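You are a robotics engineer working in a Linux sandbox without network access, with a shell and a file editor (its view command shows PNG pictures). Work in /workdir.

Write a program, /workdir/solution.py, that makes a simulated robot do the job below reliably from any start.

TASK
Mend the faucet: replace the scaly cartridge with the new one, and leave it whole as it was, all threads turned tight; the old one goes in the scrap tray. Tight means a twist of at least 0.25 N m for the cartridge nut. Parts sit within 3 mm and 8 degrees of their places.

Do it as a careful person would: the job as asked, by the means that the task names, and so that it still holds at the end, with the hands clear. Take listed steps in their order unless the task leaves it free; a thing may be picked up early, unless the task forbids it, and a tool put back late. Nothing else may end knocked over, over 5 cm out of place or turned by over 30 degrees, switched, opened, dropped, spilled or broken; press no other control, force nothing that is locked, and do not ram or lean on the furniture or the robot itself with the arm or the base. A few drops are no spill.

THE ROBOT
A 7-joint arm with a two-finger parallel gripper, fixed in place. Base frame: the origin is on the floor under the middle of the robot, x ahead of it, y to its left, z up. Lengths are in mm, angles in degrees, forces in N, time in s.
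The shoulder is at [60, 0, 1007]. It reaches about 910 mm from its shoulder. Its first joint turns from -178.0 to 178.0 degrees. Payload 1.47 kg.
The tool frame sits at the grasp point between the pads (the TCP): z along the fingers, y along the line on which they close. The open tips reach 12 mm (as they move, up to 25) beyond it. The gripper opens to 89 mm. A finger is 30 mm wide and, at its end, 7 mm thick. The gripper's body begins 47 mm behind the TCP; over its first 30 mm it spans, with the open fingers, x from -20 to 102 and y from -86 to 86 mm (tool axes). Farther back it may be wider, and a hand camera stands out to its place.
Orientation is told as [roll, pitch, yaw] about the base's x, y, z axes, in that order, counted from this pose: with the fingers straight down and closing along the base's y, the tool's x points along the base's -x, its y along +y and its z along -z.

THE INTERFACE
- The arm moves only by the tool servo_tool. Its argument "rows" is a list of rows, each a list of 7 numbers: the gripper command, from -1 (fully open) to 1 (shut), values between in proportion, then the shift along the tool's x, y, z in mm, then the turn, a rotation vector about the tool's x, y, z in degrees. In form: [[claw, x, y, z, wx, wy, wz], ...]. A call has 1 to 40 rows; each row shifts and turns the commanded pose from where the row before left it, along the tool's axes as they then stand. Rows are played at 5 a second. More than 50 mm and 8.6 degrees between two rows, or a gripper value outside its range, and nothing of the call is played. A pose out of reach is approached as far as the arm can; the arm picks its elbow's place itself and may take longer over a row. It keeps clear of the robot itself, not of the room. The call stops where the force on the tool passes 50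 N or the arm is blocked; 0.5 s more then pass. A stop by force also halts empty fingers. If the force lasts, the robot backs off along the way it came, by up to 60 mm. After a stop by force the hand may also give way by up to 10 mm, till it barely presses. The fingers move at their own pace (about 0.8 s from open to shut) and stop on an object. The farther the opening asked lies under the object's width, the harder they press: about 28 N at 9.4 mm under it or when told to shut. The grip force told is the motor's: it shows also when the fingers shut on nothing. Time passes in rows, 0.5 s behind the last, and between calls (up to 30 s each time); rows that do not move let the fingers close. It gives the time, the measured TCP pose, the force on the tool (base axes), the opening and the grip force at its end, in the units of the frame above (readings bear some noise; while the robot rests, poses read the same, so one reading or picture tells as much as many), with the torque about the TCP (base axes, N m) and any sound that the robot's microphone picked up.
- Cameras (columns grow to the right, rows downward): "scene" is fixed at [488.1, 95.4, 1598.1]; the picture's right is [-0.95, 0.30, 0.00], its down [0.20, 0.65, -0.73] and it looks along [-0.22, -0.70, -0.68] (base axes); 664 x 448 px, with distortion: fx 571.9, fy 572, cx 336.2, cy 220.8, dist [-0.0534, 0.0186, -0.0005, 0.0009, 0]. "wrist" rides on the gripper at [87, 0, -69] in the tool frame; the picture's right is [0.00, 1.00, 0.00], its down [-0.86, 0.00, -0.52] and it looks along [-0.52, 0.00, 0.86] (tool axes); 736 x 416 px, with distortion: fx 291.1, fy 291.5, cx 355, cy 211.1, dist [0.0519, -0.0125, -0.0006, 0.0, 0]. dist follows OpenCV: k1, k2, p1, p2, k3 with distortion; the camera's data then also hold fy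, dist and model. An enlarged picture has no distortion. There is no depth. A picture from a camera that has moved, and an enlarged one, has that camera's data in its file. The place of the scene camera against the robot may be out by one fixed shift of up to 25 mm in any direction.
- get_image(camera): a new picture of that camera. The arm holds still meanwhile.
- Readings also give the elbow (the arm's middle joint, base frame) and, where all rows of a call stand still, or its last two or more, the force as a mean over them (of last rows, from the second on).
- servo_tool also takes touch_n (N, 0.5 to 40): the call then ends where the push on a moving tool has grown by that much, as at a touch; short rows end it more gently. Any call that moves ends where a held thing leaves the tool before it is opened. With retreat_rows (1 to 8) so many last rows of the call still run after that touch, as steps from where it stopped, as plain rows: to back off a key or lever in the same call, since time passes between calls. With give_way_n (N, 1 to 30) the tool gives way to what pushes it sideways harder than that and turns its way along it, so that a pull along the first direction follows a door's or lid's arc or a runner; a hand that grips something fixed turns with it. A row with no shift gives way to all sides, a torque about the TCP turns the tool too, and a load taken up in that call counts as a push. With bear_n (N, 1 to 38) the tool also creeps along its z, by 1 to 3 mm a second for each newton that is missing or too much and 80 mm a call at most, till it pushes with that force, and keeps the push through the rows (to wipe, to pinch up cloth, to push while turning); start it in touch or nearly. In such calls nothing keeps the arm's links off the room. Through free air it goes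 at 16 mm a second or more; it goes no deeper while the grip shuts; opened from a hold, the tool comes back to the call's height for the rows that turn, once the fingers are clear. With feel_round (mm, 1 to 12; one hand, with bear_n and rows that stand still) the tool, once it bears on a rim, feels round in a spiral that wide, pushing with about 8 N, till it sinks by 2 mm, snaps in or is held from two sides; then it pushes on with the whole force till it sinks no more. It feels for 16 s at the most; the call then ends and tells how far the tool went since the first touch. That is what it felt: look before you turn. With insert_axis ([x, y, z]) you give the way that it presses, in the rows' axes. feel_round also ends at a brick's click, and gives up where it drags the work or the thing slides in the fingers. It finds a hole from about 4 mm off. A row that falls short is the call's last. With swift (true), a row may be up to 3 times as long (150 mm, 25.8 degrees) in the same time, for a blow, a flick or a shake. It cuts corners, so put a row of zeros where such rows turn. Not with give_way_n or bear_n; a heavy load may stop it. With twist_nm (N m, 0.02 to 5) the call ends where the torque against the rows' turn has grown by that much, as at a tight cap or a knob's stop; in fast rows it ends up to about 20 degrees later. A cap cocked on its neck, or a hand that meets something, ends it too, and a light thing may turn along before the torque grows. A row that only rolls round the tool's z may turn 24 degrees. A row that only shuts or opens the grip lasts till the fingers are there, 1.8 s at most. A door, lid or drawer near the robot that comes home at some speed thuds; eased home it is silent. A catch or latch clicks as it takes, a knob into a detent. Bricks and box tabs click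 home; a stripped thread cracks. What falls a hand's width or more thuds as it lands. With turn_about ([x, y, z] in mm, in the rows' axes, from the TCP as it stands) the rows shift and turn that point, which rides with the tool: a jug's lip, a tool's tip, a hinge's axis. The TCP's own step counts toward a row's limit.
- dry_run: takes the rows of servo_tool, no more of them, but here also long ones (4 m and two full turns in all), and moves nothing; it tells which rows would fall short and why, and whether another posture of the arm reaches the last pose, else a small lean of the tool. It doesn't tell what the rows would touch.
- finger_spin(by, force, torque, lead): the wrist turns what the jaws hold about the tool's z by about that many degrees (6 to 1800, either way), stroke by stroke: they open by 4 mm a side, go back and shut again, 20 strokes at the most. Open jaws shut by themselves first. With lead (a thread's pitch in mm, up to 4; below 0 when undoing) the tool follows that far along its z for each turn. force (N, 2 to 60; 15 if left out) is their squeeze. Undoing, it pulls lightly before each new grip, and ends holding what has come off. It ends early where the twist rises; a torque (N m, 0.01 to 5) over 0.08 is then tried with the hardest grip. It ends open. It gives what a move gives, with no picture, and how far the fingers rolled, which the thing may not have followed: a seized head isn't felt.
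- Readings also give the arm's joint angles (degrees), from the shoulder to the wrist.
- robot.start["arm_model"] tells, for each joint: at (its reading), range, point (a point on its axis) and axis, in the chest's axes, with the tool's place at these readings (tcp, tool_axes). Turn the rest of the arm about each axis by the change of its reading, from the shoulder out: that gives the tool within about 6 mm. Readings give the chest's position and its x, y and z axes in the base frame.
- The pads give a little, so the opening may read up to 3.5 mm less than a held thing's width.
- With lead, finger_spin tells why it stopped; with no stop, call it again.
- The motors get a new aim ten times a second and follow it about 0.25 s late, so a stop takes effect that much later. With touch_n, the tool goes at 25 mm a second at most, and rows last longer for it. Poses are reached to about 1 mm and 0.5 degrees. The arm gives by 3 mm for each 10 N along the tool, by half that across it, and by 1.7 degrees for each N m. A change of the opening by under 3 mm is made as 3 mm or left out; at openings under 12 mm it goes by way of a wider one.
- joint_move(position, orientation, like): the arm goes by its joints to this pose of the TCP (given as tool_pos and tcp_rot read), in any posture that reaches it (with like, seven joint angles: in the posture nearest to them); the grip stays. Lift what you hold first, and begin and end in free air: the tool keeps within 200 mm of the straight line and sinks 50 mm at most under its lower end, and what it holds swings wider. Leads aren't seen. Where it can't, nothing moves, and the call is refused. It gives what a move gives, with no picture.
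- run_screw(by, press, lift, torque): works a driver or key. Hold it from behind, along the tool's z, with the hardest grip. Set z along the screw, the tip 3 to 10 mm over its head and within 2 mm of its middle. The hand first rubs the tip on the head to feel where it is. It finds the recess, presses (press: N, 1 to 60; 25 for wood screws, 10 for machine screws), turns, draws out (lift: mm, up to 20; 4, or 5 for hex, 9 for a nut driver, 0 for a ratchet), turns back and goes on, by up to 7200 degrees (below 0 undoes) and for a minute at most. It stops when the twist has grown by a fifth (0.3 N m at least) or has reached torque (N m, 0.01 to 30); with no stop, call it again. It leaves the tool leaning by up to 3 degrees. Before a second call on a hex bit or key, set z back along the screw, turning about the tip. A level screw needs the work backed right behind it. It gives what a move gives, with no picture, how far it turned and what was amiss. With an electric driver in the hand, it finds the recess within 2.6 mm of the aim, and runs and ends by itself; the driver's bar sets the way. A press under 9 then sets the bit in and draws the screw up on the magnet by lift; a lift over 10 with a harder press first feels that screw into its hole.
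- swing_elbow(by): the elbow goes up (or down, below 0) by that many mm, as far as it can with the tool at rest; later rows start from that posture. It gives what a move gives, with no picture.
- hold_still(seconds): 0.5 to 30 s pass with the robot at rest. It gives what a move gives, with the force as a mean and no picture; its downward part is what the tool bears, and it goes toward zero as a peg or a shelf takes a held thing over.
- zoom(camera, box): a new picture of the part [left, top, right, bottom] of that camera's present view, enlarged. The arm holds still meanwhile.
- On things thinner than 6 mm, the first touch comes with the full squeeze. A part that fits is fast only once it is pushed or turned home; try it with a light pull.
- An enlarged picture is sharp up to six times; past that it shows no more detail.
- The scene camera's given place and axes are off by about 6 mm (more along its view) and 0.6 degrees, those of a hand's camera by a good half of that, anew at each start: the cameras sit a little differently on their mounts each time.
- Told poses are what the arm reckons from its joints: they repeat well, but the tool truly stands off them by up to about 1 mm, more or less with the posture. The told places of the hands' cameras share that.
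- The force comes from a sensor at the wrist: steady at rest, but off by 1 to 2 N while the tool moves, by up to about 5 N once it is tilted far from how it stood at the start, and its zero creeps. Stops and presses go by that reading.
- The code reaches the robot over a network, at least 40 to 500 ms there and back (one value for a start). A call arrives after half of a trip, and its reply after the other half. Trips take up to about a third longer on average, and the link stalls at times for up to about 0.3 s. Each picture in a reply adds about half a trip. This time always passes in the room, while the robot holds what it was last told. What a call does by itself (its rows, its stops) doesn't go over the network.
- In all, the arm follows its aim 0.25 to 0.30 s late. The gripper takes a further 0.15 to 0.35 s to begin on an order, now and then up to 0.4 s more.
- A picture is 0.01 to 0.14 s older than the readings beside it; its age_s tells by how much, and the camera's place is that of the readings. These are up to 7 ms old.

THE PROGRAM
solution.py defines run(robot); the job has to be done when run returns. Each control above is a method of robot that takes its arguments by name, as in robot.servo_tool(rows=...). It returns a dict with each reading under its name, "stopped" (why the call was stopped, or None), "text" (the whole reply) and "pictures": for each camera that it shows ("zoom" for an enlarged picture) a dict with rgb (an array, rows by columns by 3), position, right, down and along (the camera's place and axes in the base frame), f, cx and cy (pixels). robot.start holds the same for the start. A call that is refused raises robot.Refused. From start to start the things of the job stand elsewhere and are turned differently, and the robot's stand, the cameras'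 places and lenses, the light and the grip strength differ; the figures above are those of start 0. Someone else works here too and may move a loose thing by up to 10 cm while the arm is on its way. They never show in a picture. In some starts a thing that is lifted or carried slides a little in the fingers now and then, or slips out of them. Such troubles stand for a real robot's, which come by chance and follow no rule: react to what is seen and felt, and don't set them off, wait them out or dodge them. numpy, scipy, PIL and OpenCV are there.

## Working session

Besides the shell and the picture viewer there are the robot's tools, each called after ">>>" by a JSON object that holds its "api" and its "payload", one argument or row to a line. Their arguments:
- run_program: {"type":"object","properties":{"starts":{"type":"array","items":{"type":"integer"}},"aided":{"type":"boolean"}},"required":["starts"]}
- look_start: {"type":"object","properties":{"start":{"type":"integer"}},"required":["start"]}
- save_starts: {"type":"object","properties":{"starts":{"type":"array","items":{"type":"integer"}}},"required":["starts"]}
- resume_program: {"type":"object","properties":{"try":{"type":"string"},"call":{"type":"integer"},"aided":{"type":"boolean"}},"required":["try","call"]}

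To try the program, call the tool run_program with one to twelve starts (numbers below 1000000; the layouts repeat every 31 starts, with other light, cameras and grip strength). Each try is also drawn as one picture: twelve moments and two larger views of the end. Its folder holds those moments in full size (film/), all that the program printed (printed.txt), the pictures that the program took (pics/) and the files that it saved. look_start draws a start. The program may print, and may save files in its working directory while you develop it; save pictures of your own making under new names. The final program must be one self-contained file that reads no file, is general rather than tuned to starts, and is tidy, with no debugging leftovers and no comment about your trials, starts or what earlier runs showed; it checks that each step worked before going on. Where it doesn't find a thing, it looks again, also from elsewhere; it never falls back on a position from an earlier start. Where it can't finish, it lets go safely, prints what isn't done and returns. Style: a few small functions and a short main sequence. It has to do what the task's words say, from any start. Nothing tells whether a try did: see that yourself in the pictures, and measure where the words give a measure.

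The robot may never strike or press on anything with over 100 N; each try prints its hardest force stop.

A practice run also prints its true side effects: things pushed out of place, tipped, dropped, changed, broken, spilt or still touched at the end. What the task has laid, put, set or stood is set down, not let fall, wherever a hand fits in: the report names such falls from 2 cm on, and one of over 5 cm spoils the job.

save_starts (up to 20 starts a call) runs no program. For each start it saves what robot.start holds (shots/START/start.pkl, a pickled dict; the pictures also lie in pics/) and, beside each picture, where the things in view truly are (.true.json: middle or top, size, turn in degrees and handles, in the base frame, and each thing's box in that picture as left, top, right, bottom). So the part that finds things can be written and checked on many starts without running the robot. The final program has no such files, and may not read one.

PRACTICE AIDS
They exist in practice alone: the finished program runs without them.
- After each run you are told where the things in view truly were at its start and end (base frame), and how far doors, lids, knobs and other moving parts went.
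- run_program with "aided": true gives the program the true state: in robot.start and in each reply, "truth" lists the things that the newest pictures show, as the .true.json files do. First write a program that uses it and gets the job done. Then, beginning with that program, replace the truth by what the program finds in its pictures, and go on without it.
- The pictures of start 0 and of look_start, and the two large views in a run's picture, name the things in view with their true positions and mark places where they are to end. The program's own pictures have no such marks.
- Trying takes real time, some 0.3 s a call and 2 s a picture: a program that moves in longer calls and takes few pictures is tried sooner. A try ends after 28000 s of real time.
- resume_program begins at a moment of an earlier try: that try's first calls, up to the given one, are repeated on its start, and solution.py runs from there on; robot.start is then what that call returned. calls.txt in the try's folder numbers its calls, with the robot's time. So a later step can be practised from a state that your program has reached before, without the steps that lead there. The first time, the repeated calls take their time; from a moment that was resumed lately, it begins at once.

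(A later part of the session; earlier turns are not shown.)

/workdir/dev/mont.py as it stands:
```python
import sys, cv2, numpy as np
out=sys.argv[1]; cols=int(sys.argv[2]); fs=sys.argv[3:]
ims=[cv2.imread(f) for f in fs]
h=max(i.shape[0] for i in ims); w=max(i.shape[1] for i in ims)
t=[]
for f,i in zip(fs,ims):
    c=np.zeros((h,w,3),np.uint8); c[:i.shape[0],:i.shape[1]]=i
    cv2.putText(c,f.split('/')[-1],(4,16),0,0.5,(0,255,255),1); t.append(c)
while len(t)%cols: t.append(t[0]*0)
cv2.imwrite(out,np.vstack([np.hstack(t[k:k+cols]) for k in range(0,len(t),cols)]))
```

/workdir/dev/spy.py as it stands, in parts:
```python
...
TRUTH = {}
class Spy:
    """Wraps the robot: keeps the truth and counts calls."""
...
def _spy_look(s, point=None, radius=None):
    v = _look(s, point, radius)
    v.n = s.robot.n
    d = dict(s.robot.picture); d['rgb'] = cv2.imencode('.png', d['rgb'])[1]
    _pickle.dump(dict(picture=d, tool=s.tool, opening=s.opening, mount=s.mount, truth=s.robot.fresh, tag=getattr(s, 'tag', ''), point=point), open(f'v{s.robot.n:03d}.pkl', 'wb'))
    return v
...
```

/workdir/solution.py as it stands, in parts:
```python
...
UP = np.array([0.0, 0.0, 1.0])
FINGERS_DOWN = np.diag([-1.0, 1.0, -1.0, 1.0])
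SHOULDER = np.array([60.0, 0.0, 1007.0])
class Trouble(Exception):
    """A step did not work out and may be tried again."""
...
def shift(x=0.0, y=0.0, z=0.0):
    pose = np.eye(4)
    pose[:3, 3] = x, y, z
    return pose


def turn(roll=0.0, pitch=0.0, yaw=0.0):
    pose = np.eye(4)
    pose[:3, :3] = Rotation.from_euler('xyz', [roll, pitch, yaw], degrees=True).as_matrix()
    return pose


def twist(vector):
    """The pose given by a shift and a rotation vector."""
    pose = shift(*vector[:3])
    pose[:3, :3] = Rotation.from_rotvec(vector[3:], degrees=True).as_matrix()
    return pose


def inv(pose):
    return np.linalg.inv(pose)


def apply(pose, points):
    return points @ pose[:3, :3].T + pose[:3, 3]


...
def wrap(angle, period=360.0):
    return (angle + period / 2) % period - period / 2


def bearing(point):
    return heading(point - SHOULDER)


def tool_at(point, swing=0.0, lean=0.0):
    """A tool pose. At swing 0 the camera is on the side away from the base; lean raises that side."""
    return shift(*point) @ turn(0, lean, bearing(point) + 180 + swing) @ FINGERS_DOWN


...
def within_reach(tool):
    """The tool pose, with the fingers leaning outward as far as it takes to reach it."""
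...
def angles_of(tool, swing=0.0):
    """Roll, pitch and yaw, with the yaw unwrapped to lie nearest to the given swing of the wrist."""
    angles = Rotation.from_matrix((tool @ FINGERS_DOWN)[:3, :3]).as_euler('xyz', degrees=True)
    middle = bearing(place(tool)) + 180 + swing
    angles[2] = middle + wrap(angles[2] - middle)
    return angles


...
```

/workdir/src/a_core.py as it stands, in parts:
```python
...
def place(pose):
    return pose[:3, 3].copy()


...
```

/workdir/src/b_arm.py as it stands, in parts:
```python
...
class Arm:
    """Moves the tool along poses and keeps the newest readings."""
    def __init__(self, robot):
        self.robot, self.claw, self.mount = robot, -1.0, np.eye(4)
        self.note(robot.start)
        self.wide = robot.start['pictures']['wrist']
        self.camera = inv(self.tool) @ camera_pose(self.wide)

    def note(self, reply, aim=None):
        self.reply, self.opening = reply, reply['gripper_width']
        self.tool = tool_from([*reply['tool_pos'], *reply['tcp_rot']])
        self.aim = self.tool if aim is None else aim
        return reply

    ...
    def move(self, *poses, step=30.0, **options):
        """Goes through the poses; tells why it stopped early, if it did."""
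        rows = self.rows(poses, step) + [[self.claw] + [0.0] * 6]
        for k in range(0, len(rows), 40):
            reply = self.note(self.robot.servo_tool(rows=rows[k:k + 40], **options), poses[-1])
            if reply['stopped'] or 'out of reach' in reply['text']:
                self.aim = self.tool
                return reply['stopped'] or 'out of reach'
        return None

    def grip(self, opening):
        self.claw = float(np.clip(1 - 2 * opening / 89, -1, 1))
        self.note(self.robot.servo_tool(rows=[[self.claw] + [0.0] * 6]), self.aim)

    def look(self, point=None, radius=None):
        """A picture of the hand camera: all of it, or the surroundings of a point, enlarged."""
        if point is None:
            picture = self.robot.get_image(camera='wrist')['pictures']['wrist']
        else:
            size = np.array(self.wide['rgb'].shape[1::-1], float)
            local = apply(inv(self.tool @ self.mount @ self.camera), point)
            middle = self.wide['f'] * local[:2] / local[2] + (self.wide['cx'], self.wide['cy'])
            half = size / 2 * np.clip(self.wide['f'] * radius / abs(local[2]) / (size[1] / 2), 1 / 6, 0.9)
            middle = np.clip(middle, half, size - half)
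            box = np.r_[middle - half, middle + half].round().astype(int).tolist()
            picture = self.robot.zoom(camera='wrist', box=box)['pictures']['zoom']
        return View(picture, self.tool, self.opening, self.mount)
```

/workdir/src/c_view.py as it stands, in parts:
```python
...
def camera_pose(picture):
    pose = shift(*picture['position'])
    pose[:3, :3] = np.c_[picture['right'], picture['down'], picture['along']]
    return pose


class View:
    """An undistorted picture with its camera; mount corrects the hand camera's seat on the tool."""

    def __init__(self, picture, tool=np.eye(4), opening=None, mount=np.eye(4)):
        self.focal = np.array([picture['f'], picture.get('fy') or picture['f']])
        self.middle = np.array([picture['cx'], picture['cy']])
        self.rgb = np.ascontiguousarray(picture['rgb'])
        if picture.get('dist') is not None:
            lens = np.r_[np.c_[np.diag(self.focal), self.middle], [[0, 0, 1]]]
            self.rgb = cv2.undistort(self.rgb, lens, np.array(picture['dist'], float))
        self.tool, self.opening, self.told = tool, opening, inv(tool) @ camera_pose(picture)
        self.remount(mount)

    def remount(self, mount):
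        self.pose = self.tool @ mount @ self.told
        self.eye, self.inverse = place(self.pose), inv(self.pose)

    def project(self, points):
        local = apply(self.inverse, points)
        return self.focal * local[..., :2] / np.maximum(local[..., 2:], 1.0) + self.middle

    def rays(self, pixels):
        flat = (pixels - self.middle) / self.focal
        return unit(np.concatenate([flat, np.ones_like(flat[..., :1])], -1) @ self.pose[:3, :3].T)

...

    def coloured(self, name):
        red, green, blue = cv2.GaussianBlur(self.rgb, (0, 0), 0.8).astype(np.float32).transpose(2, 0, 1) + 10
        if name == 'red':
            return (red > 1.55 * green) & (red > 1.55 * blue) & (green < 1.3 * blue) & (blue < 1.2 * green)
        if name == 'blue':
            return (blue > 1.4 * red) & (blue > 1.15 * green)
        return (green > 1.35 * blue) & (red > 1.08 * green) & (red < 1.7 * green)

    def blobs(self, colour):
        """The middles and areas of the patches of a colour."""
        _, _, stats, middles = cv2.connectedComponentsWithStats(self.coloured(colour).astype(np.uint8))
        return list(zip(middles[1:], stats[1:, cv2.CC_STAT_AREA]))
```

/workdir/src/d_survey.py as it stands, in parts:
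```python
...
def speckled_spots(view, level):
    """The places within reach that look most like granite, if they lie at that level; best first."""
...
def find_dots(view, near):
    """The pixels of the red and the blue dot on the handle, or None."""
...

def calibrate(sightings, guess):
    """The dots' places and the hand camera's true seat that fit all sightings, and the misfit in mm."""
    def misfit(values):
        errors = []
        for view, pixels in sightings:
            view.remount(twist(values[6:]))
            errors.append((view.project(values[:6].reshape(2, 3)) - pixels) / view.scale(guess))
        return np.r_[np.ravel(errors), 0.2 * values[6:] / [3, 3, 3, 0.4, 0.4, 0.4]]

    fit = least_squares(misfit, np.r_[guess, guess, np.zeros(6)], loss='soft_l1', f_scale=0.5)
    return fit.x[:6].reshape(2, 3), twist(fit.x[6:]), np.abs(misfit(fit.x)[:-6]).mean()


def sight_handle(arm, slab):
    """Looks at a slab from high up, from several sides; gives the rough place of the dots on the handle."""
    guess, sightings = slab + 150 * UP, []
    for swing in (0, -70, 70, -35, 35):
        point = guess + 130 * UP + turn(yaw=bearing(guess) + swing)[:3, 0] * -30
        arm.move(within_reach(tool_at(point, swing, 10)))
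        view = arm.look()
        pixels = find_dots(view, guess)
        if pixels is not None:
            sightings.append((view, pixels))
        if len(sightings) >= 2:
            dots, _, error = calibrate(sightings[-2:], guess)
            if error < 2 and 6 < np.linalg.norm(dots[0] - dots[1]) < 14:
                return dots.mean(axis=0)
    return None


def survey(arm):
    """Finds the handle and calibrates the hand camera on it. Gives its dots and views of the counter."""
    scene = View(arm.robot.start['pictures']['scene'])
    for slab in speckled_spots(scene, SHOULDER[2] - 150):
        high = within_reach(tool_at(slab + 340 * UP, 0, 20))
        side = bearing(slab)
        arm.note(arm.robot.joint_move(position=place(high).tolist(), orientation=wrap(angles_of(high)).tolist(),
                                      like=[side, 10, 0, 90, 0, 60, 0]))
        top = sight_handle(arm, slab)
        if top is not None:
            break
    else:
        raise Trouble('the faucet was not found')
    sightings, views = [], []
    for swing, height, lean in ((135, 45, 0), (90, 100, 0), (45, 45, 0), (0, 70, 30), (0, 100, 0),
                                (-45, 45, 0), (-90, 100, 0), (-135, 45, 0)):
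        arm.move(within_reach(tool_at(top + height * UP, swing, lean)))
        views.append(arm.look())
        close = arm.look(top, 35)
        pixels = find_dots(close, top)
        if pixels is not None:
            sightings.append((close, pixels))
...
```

```bash
cd /workdir; cat > dev/lib.py <<'EOF'
import sys, glob, pickle, os
_src = ''.join(open(f).read() for f in sorted(glob.glob('/workdir/src/*.py')))
exec(compile(_src, 'src', 'exec'))
np.set_printoptions(precision=2, suppress=True, linewidth=200)
def tw(T): return np.r_[place(T), Rotation.from_matrix(T[:3, :3]).as_rotvec(degrees=True)]
def load(f, mount=None):
    d = pickle.load(open(f, 'rb')); p = dict(d['picture']); p['rgb'] = cv2.imdecode(p['rgb'], 1)
    v = View(p, d['tool'], d['opening'], d['mount'] if mount is None else mount); v.d = d; v.file = f
    return v
def views_of(run): return sorted(glob.glob(f'/workdir/runs/{run}/v*.pkl'))
def sheet(ims, cols, out='/tmp/m1.png', scale=1.0, names=None):
    t = []
    for k, i in enumerate(ims):
        i = cv2.resize(np.ascontiguousarray(i[..., ::-1]), None, fx=scale, fy=scale, interpolation=cv2.INTER_AREA)
        if names: cv2.putText(i, str(names[k]), (4, 14), 0, 0.45, (0, 255, 255), 1)
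        t.append(i)
    h = max(i.shape[0] for i in t); w = max(i.shape[1] for i in t)
    t = [np.pad(i, ((0, h - i.shape[0]), (0, w - i.shape[1]), (0, 0))) for i in t]
    while len(t) % cols: t.append(t[0] * 0)
    cv2.imwrite(out, np.vstack([np.hstack(t[k:k + cols]) for k in range(0, len(t), cols)]))
EOF
cat > /tmp/g.py <<'EOF'
exec(open('/workdir/dev/lib.py').read())
fs=views_of('020_start2')[:3]+views_of('020_start19')[:3]+views_of('020_start13')[3::2][:6]
vs=[load(f) for f in fs]
sheet([v.rgb for v in vs],3,scale=0.66,names=[f[-20:] for f in fs])
EOF
python /tmp/g.py
```

```text
(no output)
```

View /tmp/m1.png

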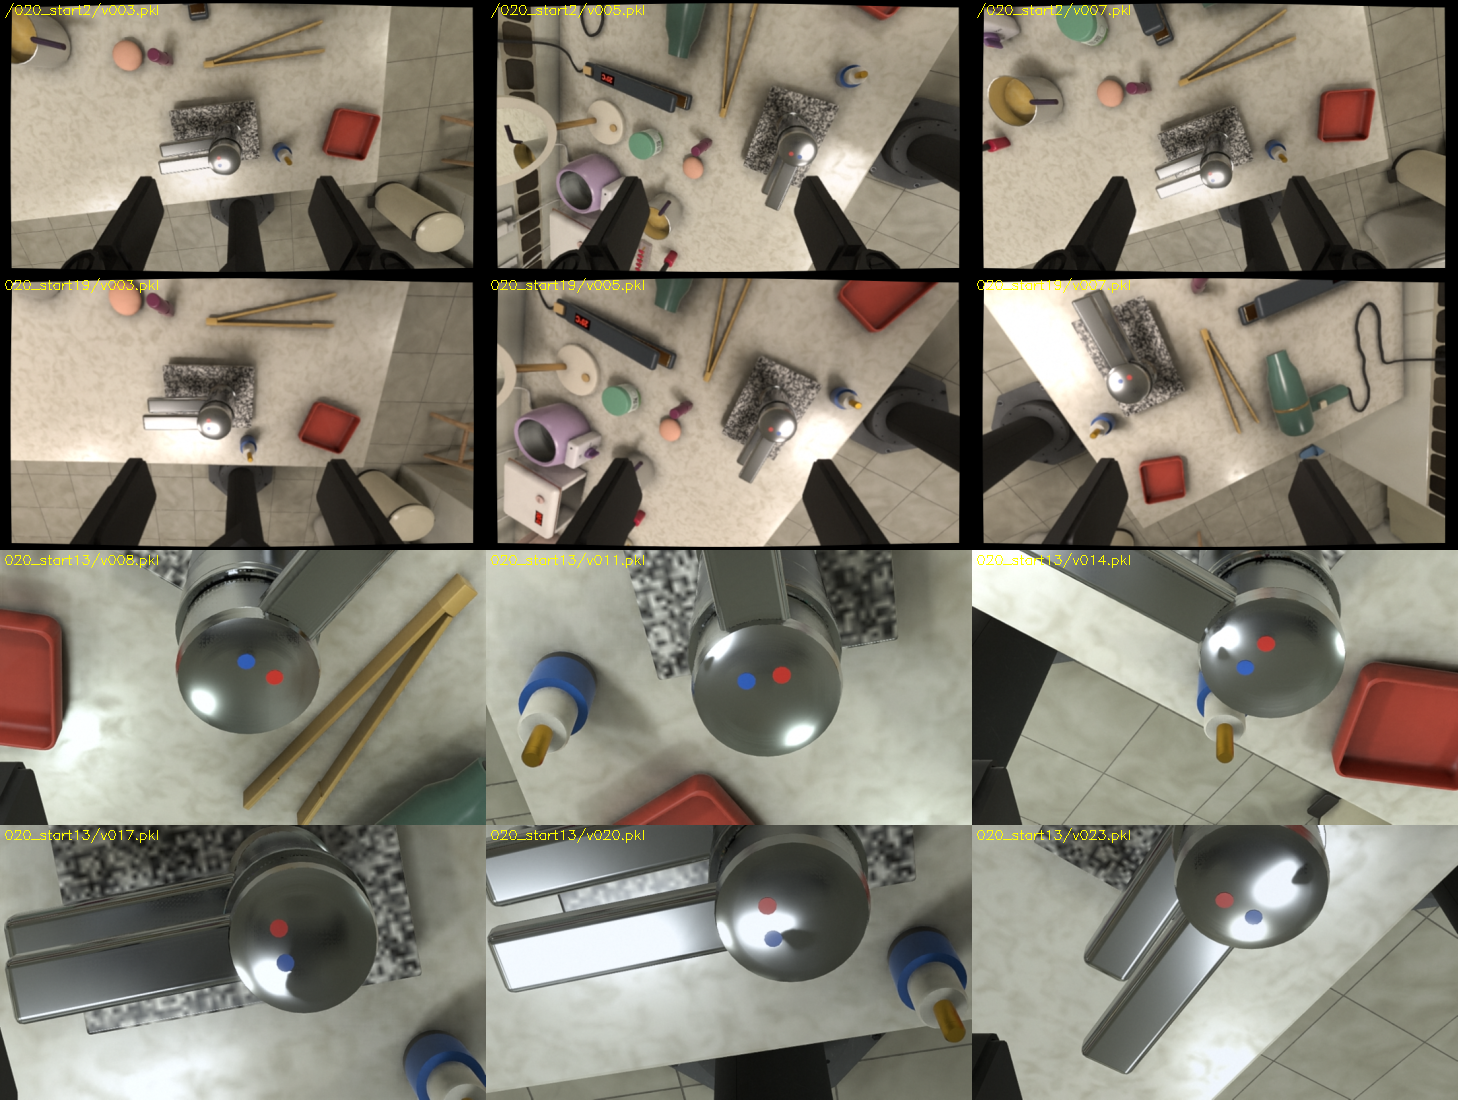

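```bash
cd /workdir; python - <<'EOF'
import re
s=open('src/c_view.py').read()
s=s.replace("""    def __init__(self, picture, tool=np.eye(4), opening=None, mount=np.eye(4)):""","""    def __init__(self, picture, tool=np.eye(4), opening=None, mount=np.eye(4), tint=1.0):""")
s=s.replace("""            self.rgb = cv2.undistort(self.rgb, lens, np.array(picture['dist'], float))
        self.tool, self.opening, self.told = tool, opening, inv(tool) @ camera_pose(picture)""",
"""            maps = cv2.initUndistortRectifyMap(lens, np.array(picture['dist'], float), None, lens,
                                               self.rgb.shape[1::-1], cv2.CV_32FC1)
            self.rgb = cv2.remap(self.rgb, *maps, cv2.INTER_LINEAR, borderMode=cv2.BORDER_REPLICATE)
        self.tool, self.opening, self.tint, self.told = tool, opening, tint, inv(tool) @ camera_pose(picture)""")
a=s.index("    def coloured"); b=s.index("    def blobs")
s=s[:a]+'''    def coloured(self, name):
        red, green, blue = (cv2.GaussianBlur(self.rgb, (0, 0), 0.8) / self.tint + 10).transpose(2, 0, 1)
        if name == 'red':
            return (red > 1.35 * green) & (red > 1.3 * blue) & (green < 1.2 * blue) & (blue < 1.3 * green)
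        if name == 'blue':
            return (blue > 1.45 * red) & (blue > 1.15 * green)
        return (green > 1.3 * blue) & (red > 1.05 * green) & (red < 1.7 * green)

'''+s[b:]
open('src/c_view.py','w').write(s)
s=open('src/b_arm.py').read()
s=s.replace("""        self.camera = inv(self.tool) @ camera_pose(self.wide)
""","""        self.camera = inv(self.tool) @ camera_pose(self.wide)
        colours = self.wide['rgb'].reshape(-1, 3) + 1.0
        self.tint = np.median(colours / colours[:, 1:2], axis=0)
""")
s=s.replace("self.opening, self.mount)","self.opening, self.mount, self.tint)")
s=s.replace("""    def note(self, reply, aim=None):""","""    def note(self, reply):""").replace("""        self.aim = self.tool if aim is None else aim
""","").replace("self.aim = self.tool\n                ","").replace(", poses[-1])",")").replace(", self.aim)",")").replace("self.aim","self.tool")
open('src/b_arm.py','w').write(s)
s=open('src/d_survey.py').read()
a=s.index("def calibrate"); b=s.index("    sightings, views = [], []")
s=s[:a]+'''def calibrate(sightings, guess):
    """The dots' places and the hand camera's true seat that fit all sightings, and the misfit in mm."""
    def misfit(values):
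        errors = []
        for view, pixels in sightings:
            view.remount(twist(values[6:]))
            errors.append(np.cross(guess + values[:6].reshape(2, 3) - view.eye, view.rays(pixels)))
        return np.r_[np.ravel(errors), 0.2 * values[6:] / [3, 3, 3, 0.4, 0.4, 0.4]]

    values = least_squares(misfit, np.zeros(12)).x
    values = least_squares(misfit, values, loss='cauchy', f_scale=0.5).x
    return guess + values[:6].reshape(2, 3), twist(values[6:]), np.median(np.abs(misfit(values)[:-6]))


def sight_handle(arm, slab):
    """Looks at a slab from high up, from several sides; gives the rough place of the dots on the handle."""
    sightings = []
    for swing in (-60, 60, 0, -110, 110):
        arm.travel(within_reach(tool_at(slab + 280 * UP, swing, 10)))
        slab = next(speckled_spots(arm.look(), slab[2]))
        view = arm.look(slab + 140 * UP, 80)
        pixels = find_dots(view, slab + 140 * UP)
        if pixels is None:
            continue
        for earlier in sightings:
            dots, _, error = calibrate([earlier, (view, pixels)], slab)
            if error < 1 and 7 < np.linalg.norm(dots[0] - dots[1]) < 13:
                return dots.mean(axis=0)
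        sightings.append((view, pixels))
    return None


def survey(arm):
    """Finds the handle and calibrates the hand camera on it. Gives its dots and views of the counter."""
    scene = View(arm.robot.start['pictures']['scene'])
    for slab in speckled_spots(scene, SHOULDER[2] - 150):
        arm.unwind(slab)
        top = sight_handle(arm, slab)
        if top is not None:
            break
    else:
        raise Trouble('the faucet was not found')
'''+s[b:]
s=s.replace("arm.travel(","arm.move(")
open('src/d_survey.py','w').write(s)
s=open('src/b_arm.py').read()
s=s.replace('''    def grip(self''','''    def unwind(self, toward):
        """Brings the arm into a plain posture, high up and facing a point."""
        side = bearing(toward)
        high = tool_at(SHOULDER + turn(yaw=side)[:3, 0] * 450 + 170 * UP, 0, 10)
        try:
            self.note(self.robot.joint_move(position=place(high).tolist(), orientation=wrap(angles_of(high)).tolist(),
                                            like=[side, 0, 0, 100, 0, 90, 0]))
        except self.robot.Refused:
            self.move(high)

    def grip(self''')
open('src/b_arm.py','w').write(s)
s=open('dev/lib.py').read()
s=s.replace("d['mount'] if mount is None else mount)","d['mount'] if mount is None else mount, d.get('tint', 1.0))")
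open('dev/lib.py','w').write(s)
s=open('dev/spy.py').read()
s=s.replace("mount=s.mount,","mount=s.mount, tint=s.tint,")
open('dev/spy.py','w').write(s)
EOF
mv src/b_arm.py src/c_arm.py; mv src/c_view.py src/b_view.py
cat > dev/t2.py <<'EOF'
def run(robot):
    arm = Arm(Spy(robot)); r = arm.robot
    dots, views = survey(arm)
    print(dots, tw(arm.mount), arm.tint)
    F = np.array(TRUTH['cover ring']['centre']) * [1, 1, 0]
    FF = shift(*F) @ turn(yaw=45)
    sc = robot.start['pictures']['scene']; C = camera_pose(sc); sv = View(sc)
    def T(p, z, yaw=135, lean=0): return shift(*(p + z * UP)) @ turn(0, lean, yaw) @ FINGERS_DOWN
    def around(tag, p, z, rad=32, hs=((-120, 50, 0), (-40, 55, 0), (0, 50, 30), (40, 55, 0), (120, 50, 0))):
        arm.tag = tag
        for sw, h, lean in hs:
            arm.move(within_reach(tool_at(p + (z + h) * UP, sw, lean))); arm.look(p + z * UP, rad)
    def show(tag, off):
        arm.tag = tag + ' hand'; arm.look(apply(arm.tool, np.array([0, 0, off])), 38)
        arm.move(within_reach(T(F, 1050)))
        P = apply(C, np.array([0, 60., 560]))
        for k, R in enumerate((turn(pitch=90) @ turn(yaw=0), turn(pitch=135), turn(pitch=165))):
            G = shift(*P) @ (C @ shift(*-inv(C)[:3, :3] @ place(C))) @ turn(yaw=180) @ R
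            e = Rotation.from_matrix((G @ FINGERS_DOWN)[:3, :3]).as_euler('xyz', degrees=True)
            try: arm.note(r.joint_move(position=P.tolist(), orientation=e.tolist()))
            except r.Refused as ex: print('refused', k); continue
            u = sv.project(apply(arm.tool, np.array([0, 0, off])))
            z = r.zoom(camera='scene', box=[int(u[0] - 83), int(u[1] - 56), int(u[0] + 83), int(u[1] + 56)])['pictures']['zoom']
            cv2.imwrite(f'{tag}{k}.png', z['rgb'][..., ::-1])
        arm.unwind(F); print(tag, arm.opening)
    def park(tag, u, v, z, yaw, top):
        p = apply(FF, np.array([u, v, 0.]))
        arm.move(within_reach(T(p, 1060, yaw)), T(p, z + 15, yaw)); arm.move(T(p, z - 10, yaw), step=3, touch_n=3)
        arm.grip(70); arm.move(T(p, 950, yaw)); arm.grip(89)
        around(tag + ' parked', p, top, 40, ((-100, 110, 0), (0, 100, 20), (100, 110, 0)))
        arm.move(within_reach(T(p, 1050)))
    arm.grip(70); arm.move(T(F, 1040, 45), T(F, 994, 45), step=15); arm.grip(0); arm.move(T(F, 1040, 45), step=15)
    show('handle', 12); park('handle', 210, 100, 845, 45, 835)
    around('ring', F, 970)
    arm.grip(70); arm.move(T(F, 1030), T(F, 977.5), step=15); arm.grip(0); arm.move(T(F, 1030), step=15)
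    show('ring', 18); park('ring', 190, 20, 845, 135, 830)
    around('nut', F, 970)
    arm.grip(55); arm.move(T(F, 1030, 195), T(F, 978.5, 195), step=15); arm.grip(0)
    for i in range(3):
        arm.note(r.finger_spin(by=-1500, lead=-1.5, force=30))
        if 'come off' in arm.reply['text']: break
    arm.tag = 'nut off'; arm.look(F + 965 * UP, 32)
    arm.move(shift(0, 0, 50) @ arm.tool, step=15)
    show('nut', 24); park('nut', 250, 30, 856, 135, 830)
    around('old', F, 970)
    arm.grip(42); arm.move(T(F, 1030), T(F, 979), step=15); arm.grip(0); arm.move(T(F, 1040), step=15)
    show('old', 30); park('old', 150, 100, 889, 135, 870)
    around('bore', F, 952)
    p = np.array(TRUTH['new cartridge']['centre']) * [1, 1, 0]
    arm.move(within_reach(T(p, 1050))); around('new', p, 870, 50, ((-100, 150, 0), (0, 100, 20), (60, 150, 0)))
    print(' ' * 2000)
EOF
cat src/*.py dev/spy.py dev/t2.py > solution.py; python -c "import solution"
```

```text
(no output)
```

>>> {"api": "run_program", "payload": {
  "starts": [2,13],
  "aided": true
}}

```text
start 2: the program ran to its end; ended at 373 s after 169 calls; force stops 0; side effects: none; picture: runs/021_start2/film.png
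truly, at the start (base frame, mm): new cartridge middle [354.0, -535.0, 860.0], turned 24.0 degrees; faucet handle middle [493.0, -475.0, 983.0], turned -135.0 degrees; cover ring middle [470.0, -498.0, 960.0], turned -135.0 degrees; mixer scrap top [265.0, -652.0, 824.0], turned -62.0 degrees; spare faucet body middle [491.0, -478.0, 886.0], turned -135.0 degrees
truly, at the end (base frame, mm): new cartridge middle [354.0, -535.0, 860.0], turned 24.0 degrees; faucet handle middle [571.0, -256.0, 834.0], turned -135.0 degrees; cartridge nut middle [626.0, -300.0, 830.0], turned 165.0 degrees; cover ring middle [590.0, -350.0, 828.0], turned -135.0 degrees; scaly cartridge middle [506.0, -321.0, 860.0], turned -143.0 degrees; mixer scrap top [265.0, -652.0, 824.0], turned -62.0 degrees; spare faucet body middle [491.0, -478.0, 886.0], turned -135.0 degrees; scrap tray middle [265.0, -652.0, 831.0], turned -62.0 degrees; towel tongs middle [507.0, -655.0, 828.0], turned -135.0 degrees; lipstick cap middle [651.0, -537.0, 871.0], turned -135.0 degrees; makeup sponge middle [711.0, -498.0, 834.0]
truly, parts that move: sprung arm of the tongs turns from 0 (shut) to 12 (open) degrees: 12 at the start, 12 to 12 on the way, 12 at the end; straightener arm turns from -9 (shut) to 0 (open) degrees: -9 at the start, -9 to -9 on the way, -9 at the end; hair dryer switch slides from 0 (shut) to 18 (open) mm: 0 at the start, 0 to 0 on the way, 0 at the end; makeup mirror head turns from 0 (shut) to 35 (open) degrees: -0 at the start, -0 to -0 on the way, -0 at the end; wax warmer dial turns from 0 (shut) to 180 (open) degrees: 0 at the start, 0 to 0 on the way, 0 at the end
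[[ 477.91 -497.07  995.19]
 [ 470.72 -490.01  995.31]] [-0.86 -0.73  1.04  0.18 -0.06 -0.04] [1.06 1.   0.87]
refused 0
refused 1
refused 2
handle 43.6
refused 0
refused 1
refused 2
ring 48.8
refused 0
refused 1
refused 2
nut 35.6
refused 0
refused 1
refused 2
old 24.8

start 13: the program ran to its end; ended at 446 s after 178 calls; force stops 0; side effects: none; picture: runs/021_start13/film.png
truly, at the start (base frame, mm): new cartridge middle [238.0, -427.0, 860.0], turned 94.0 degrees; faucet handle middle [387.0, -440.0, 983.0], turned -135.0 degrees; cover ring middle [364.0, -463.0, 960.0], turned -135.0 degrees; mixer scrap top [175.0, -551.0, 824.0], turned -110.0 degrees
truly, at the end (base frame, mm): new cartridge middle [238.0, -427.0, 860.0], turned 94.0 degrees; scaly cartridge middle [398.0, -285.0, 860.0], turned -127.0 degrees; mixer scrap top [175.0, -551.0, 824.0], turned -110.0 degrees; spare faucet body middle [385.0, -443.0, 886.0], turned -135.0 degrees; scrap tray middle [175.0, -551.0, 831.0], turned -110.0 degrees; towel tongs middle [401.0, -620.0, 828.0], turned -135.0 degrees; sprung arm of the tongs middle [410.0, -649.0, 828.0], turned to 12.0 degrees (shut 0.0, open 12.0); lipstick cap middle [545.0, -502.0, 871.0], turned -135.0 degrees; lipstick middle [545.0, -502.0, 853.0], turned -135.0 degrees; right bench drawer middle [398.0, -536.0, 669.0], slid to 0.0 (shut 0.0, open 400.0); makeup sponge middle [605.0, -463.0, 834.0]; hair dryer middle [479.0, -791.0, 853.0], turned -135.0 degrees
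truly, parts that move: sprung arm of the tongs turns from 0 (shut) to 12 (open) degrees: 12 at the start, 12 to 12 on the way, 12 at the end; straightener arm turns from -9 (shut) to 0 (open) degrees: -9 at the start, -9 to -9 on the way, -9 at the end; right bench drawer slides from 0 (shut) to 400 (open) mm: 0 at the start, 0 to 0 on the way, 0 at the end; wax warmer dial turns from 0 (shut) to 180 (open) degrees: 0 at the start, 0 to 0 on the way, 0 at the end
[[ 371.13 -461.85  996.24]
 [ 364.02 -454.82  996.37]] [ 2.16 -5.36  4.42  0.24  0.03  0.28] [0.98 1.   0.89]
refused 1
refused 2
handle 43.6
refused 1
refused 2
ring 48.8
refused 1
refused 2
nut 35.6
refused 1
refused 2
old 24.8
```

```bash
cd /workdir; python dev/mont.py /tmp/m2.png 2 runs/021_start13/{handle,ring,nut,old}0.png; cat > /tmp/g.py <<'EOF'
exec(open('/workdir/dev/lib.py').read())
vs=[load(f) for f in views_of('021_start13')]
print([(v.file[-7:-4],v.d['tag']) for v in vs])
sel=[v for v in vs if v.d['tag'] in ('handle hand','ring hand','nut off','nut hand','old hand','handle parked')]
sel+=[v for v in vs if v.d['tag']=='nut'][1:3]+[v for v in vs if v.d['tag']=='old'][1:3]
sheet([v.rgb for v in sel],3,scale=0.66,names=[v.file[-7:-4]+v.d['tag'] for v in sel])
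EOF
python /tmp/g.py
```

```text
[('003', ''), ('004', ''), ('006', ''), ('007', ''), ('009', ''), ('010', ''), ('012', ''), ('013', ''), ('015', ''), ('016', ''), ('018', ''), ('019', ''), ('021', ''), ('022', ''), ('024', ''), ('025', ''), ('027', ''), ('028', ''), ('030', ''), ('031', ''), ('036', 'handle hand'), ('050', 'handle parked'), ('052', 'handle parked'), ('054', 'handle parked'), ('057', 'ring'), ('059', 'ring'), ('061', 'ring'), ('063', 'ring'), ('065', 'ring'), ('070', 'ring hand'), ('084', 'ring parked'), ('086', 'ring parked'), ('088', 'ring parked'), ('091', 'nut'), ('093', 'nut'), ('095', 'nut'), ('097', 'nut'), ('099', 'nut'), ('105', 'nut off'), ('108', 'nut hand'), ('122', 'nut parked'), ('124', 'nut parked'), ('126', 'nut parked'), ('129', 'old'), ('131', 'old'), ('133', 'old'), ('135', 'old'), ('137', 'old'), ('142', 'old hand'), ('156', 'old parked'), ('158', 'old parked'), ('160', 'old parked'), ('163', 'bore'), ('165', 'bore'), ('167', 'bore'), ('169', 'bore'), ('171', 'bore'), ('174', 'new'), ('176', 'new'), ('178', 'new')]
```

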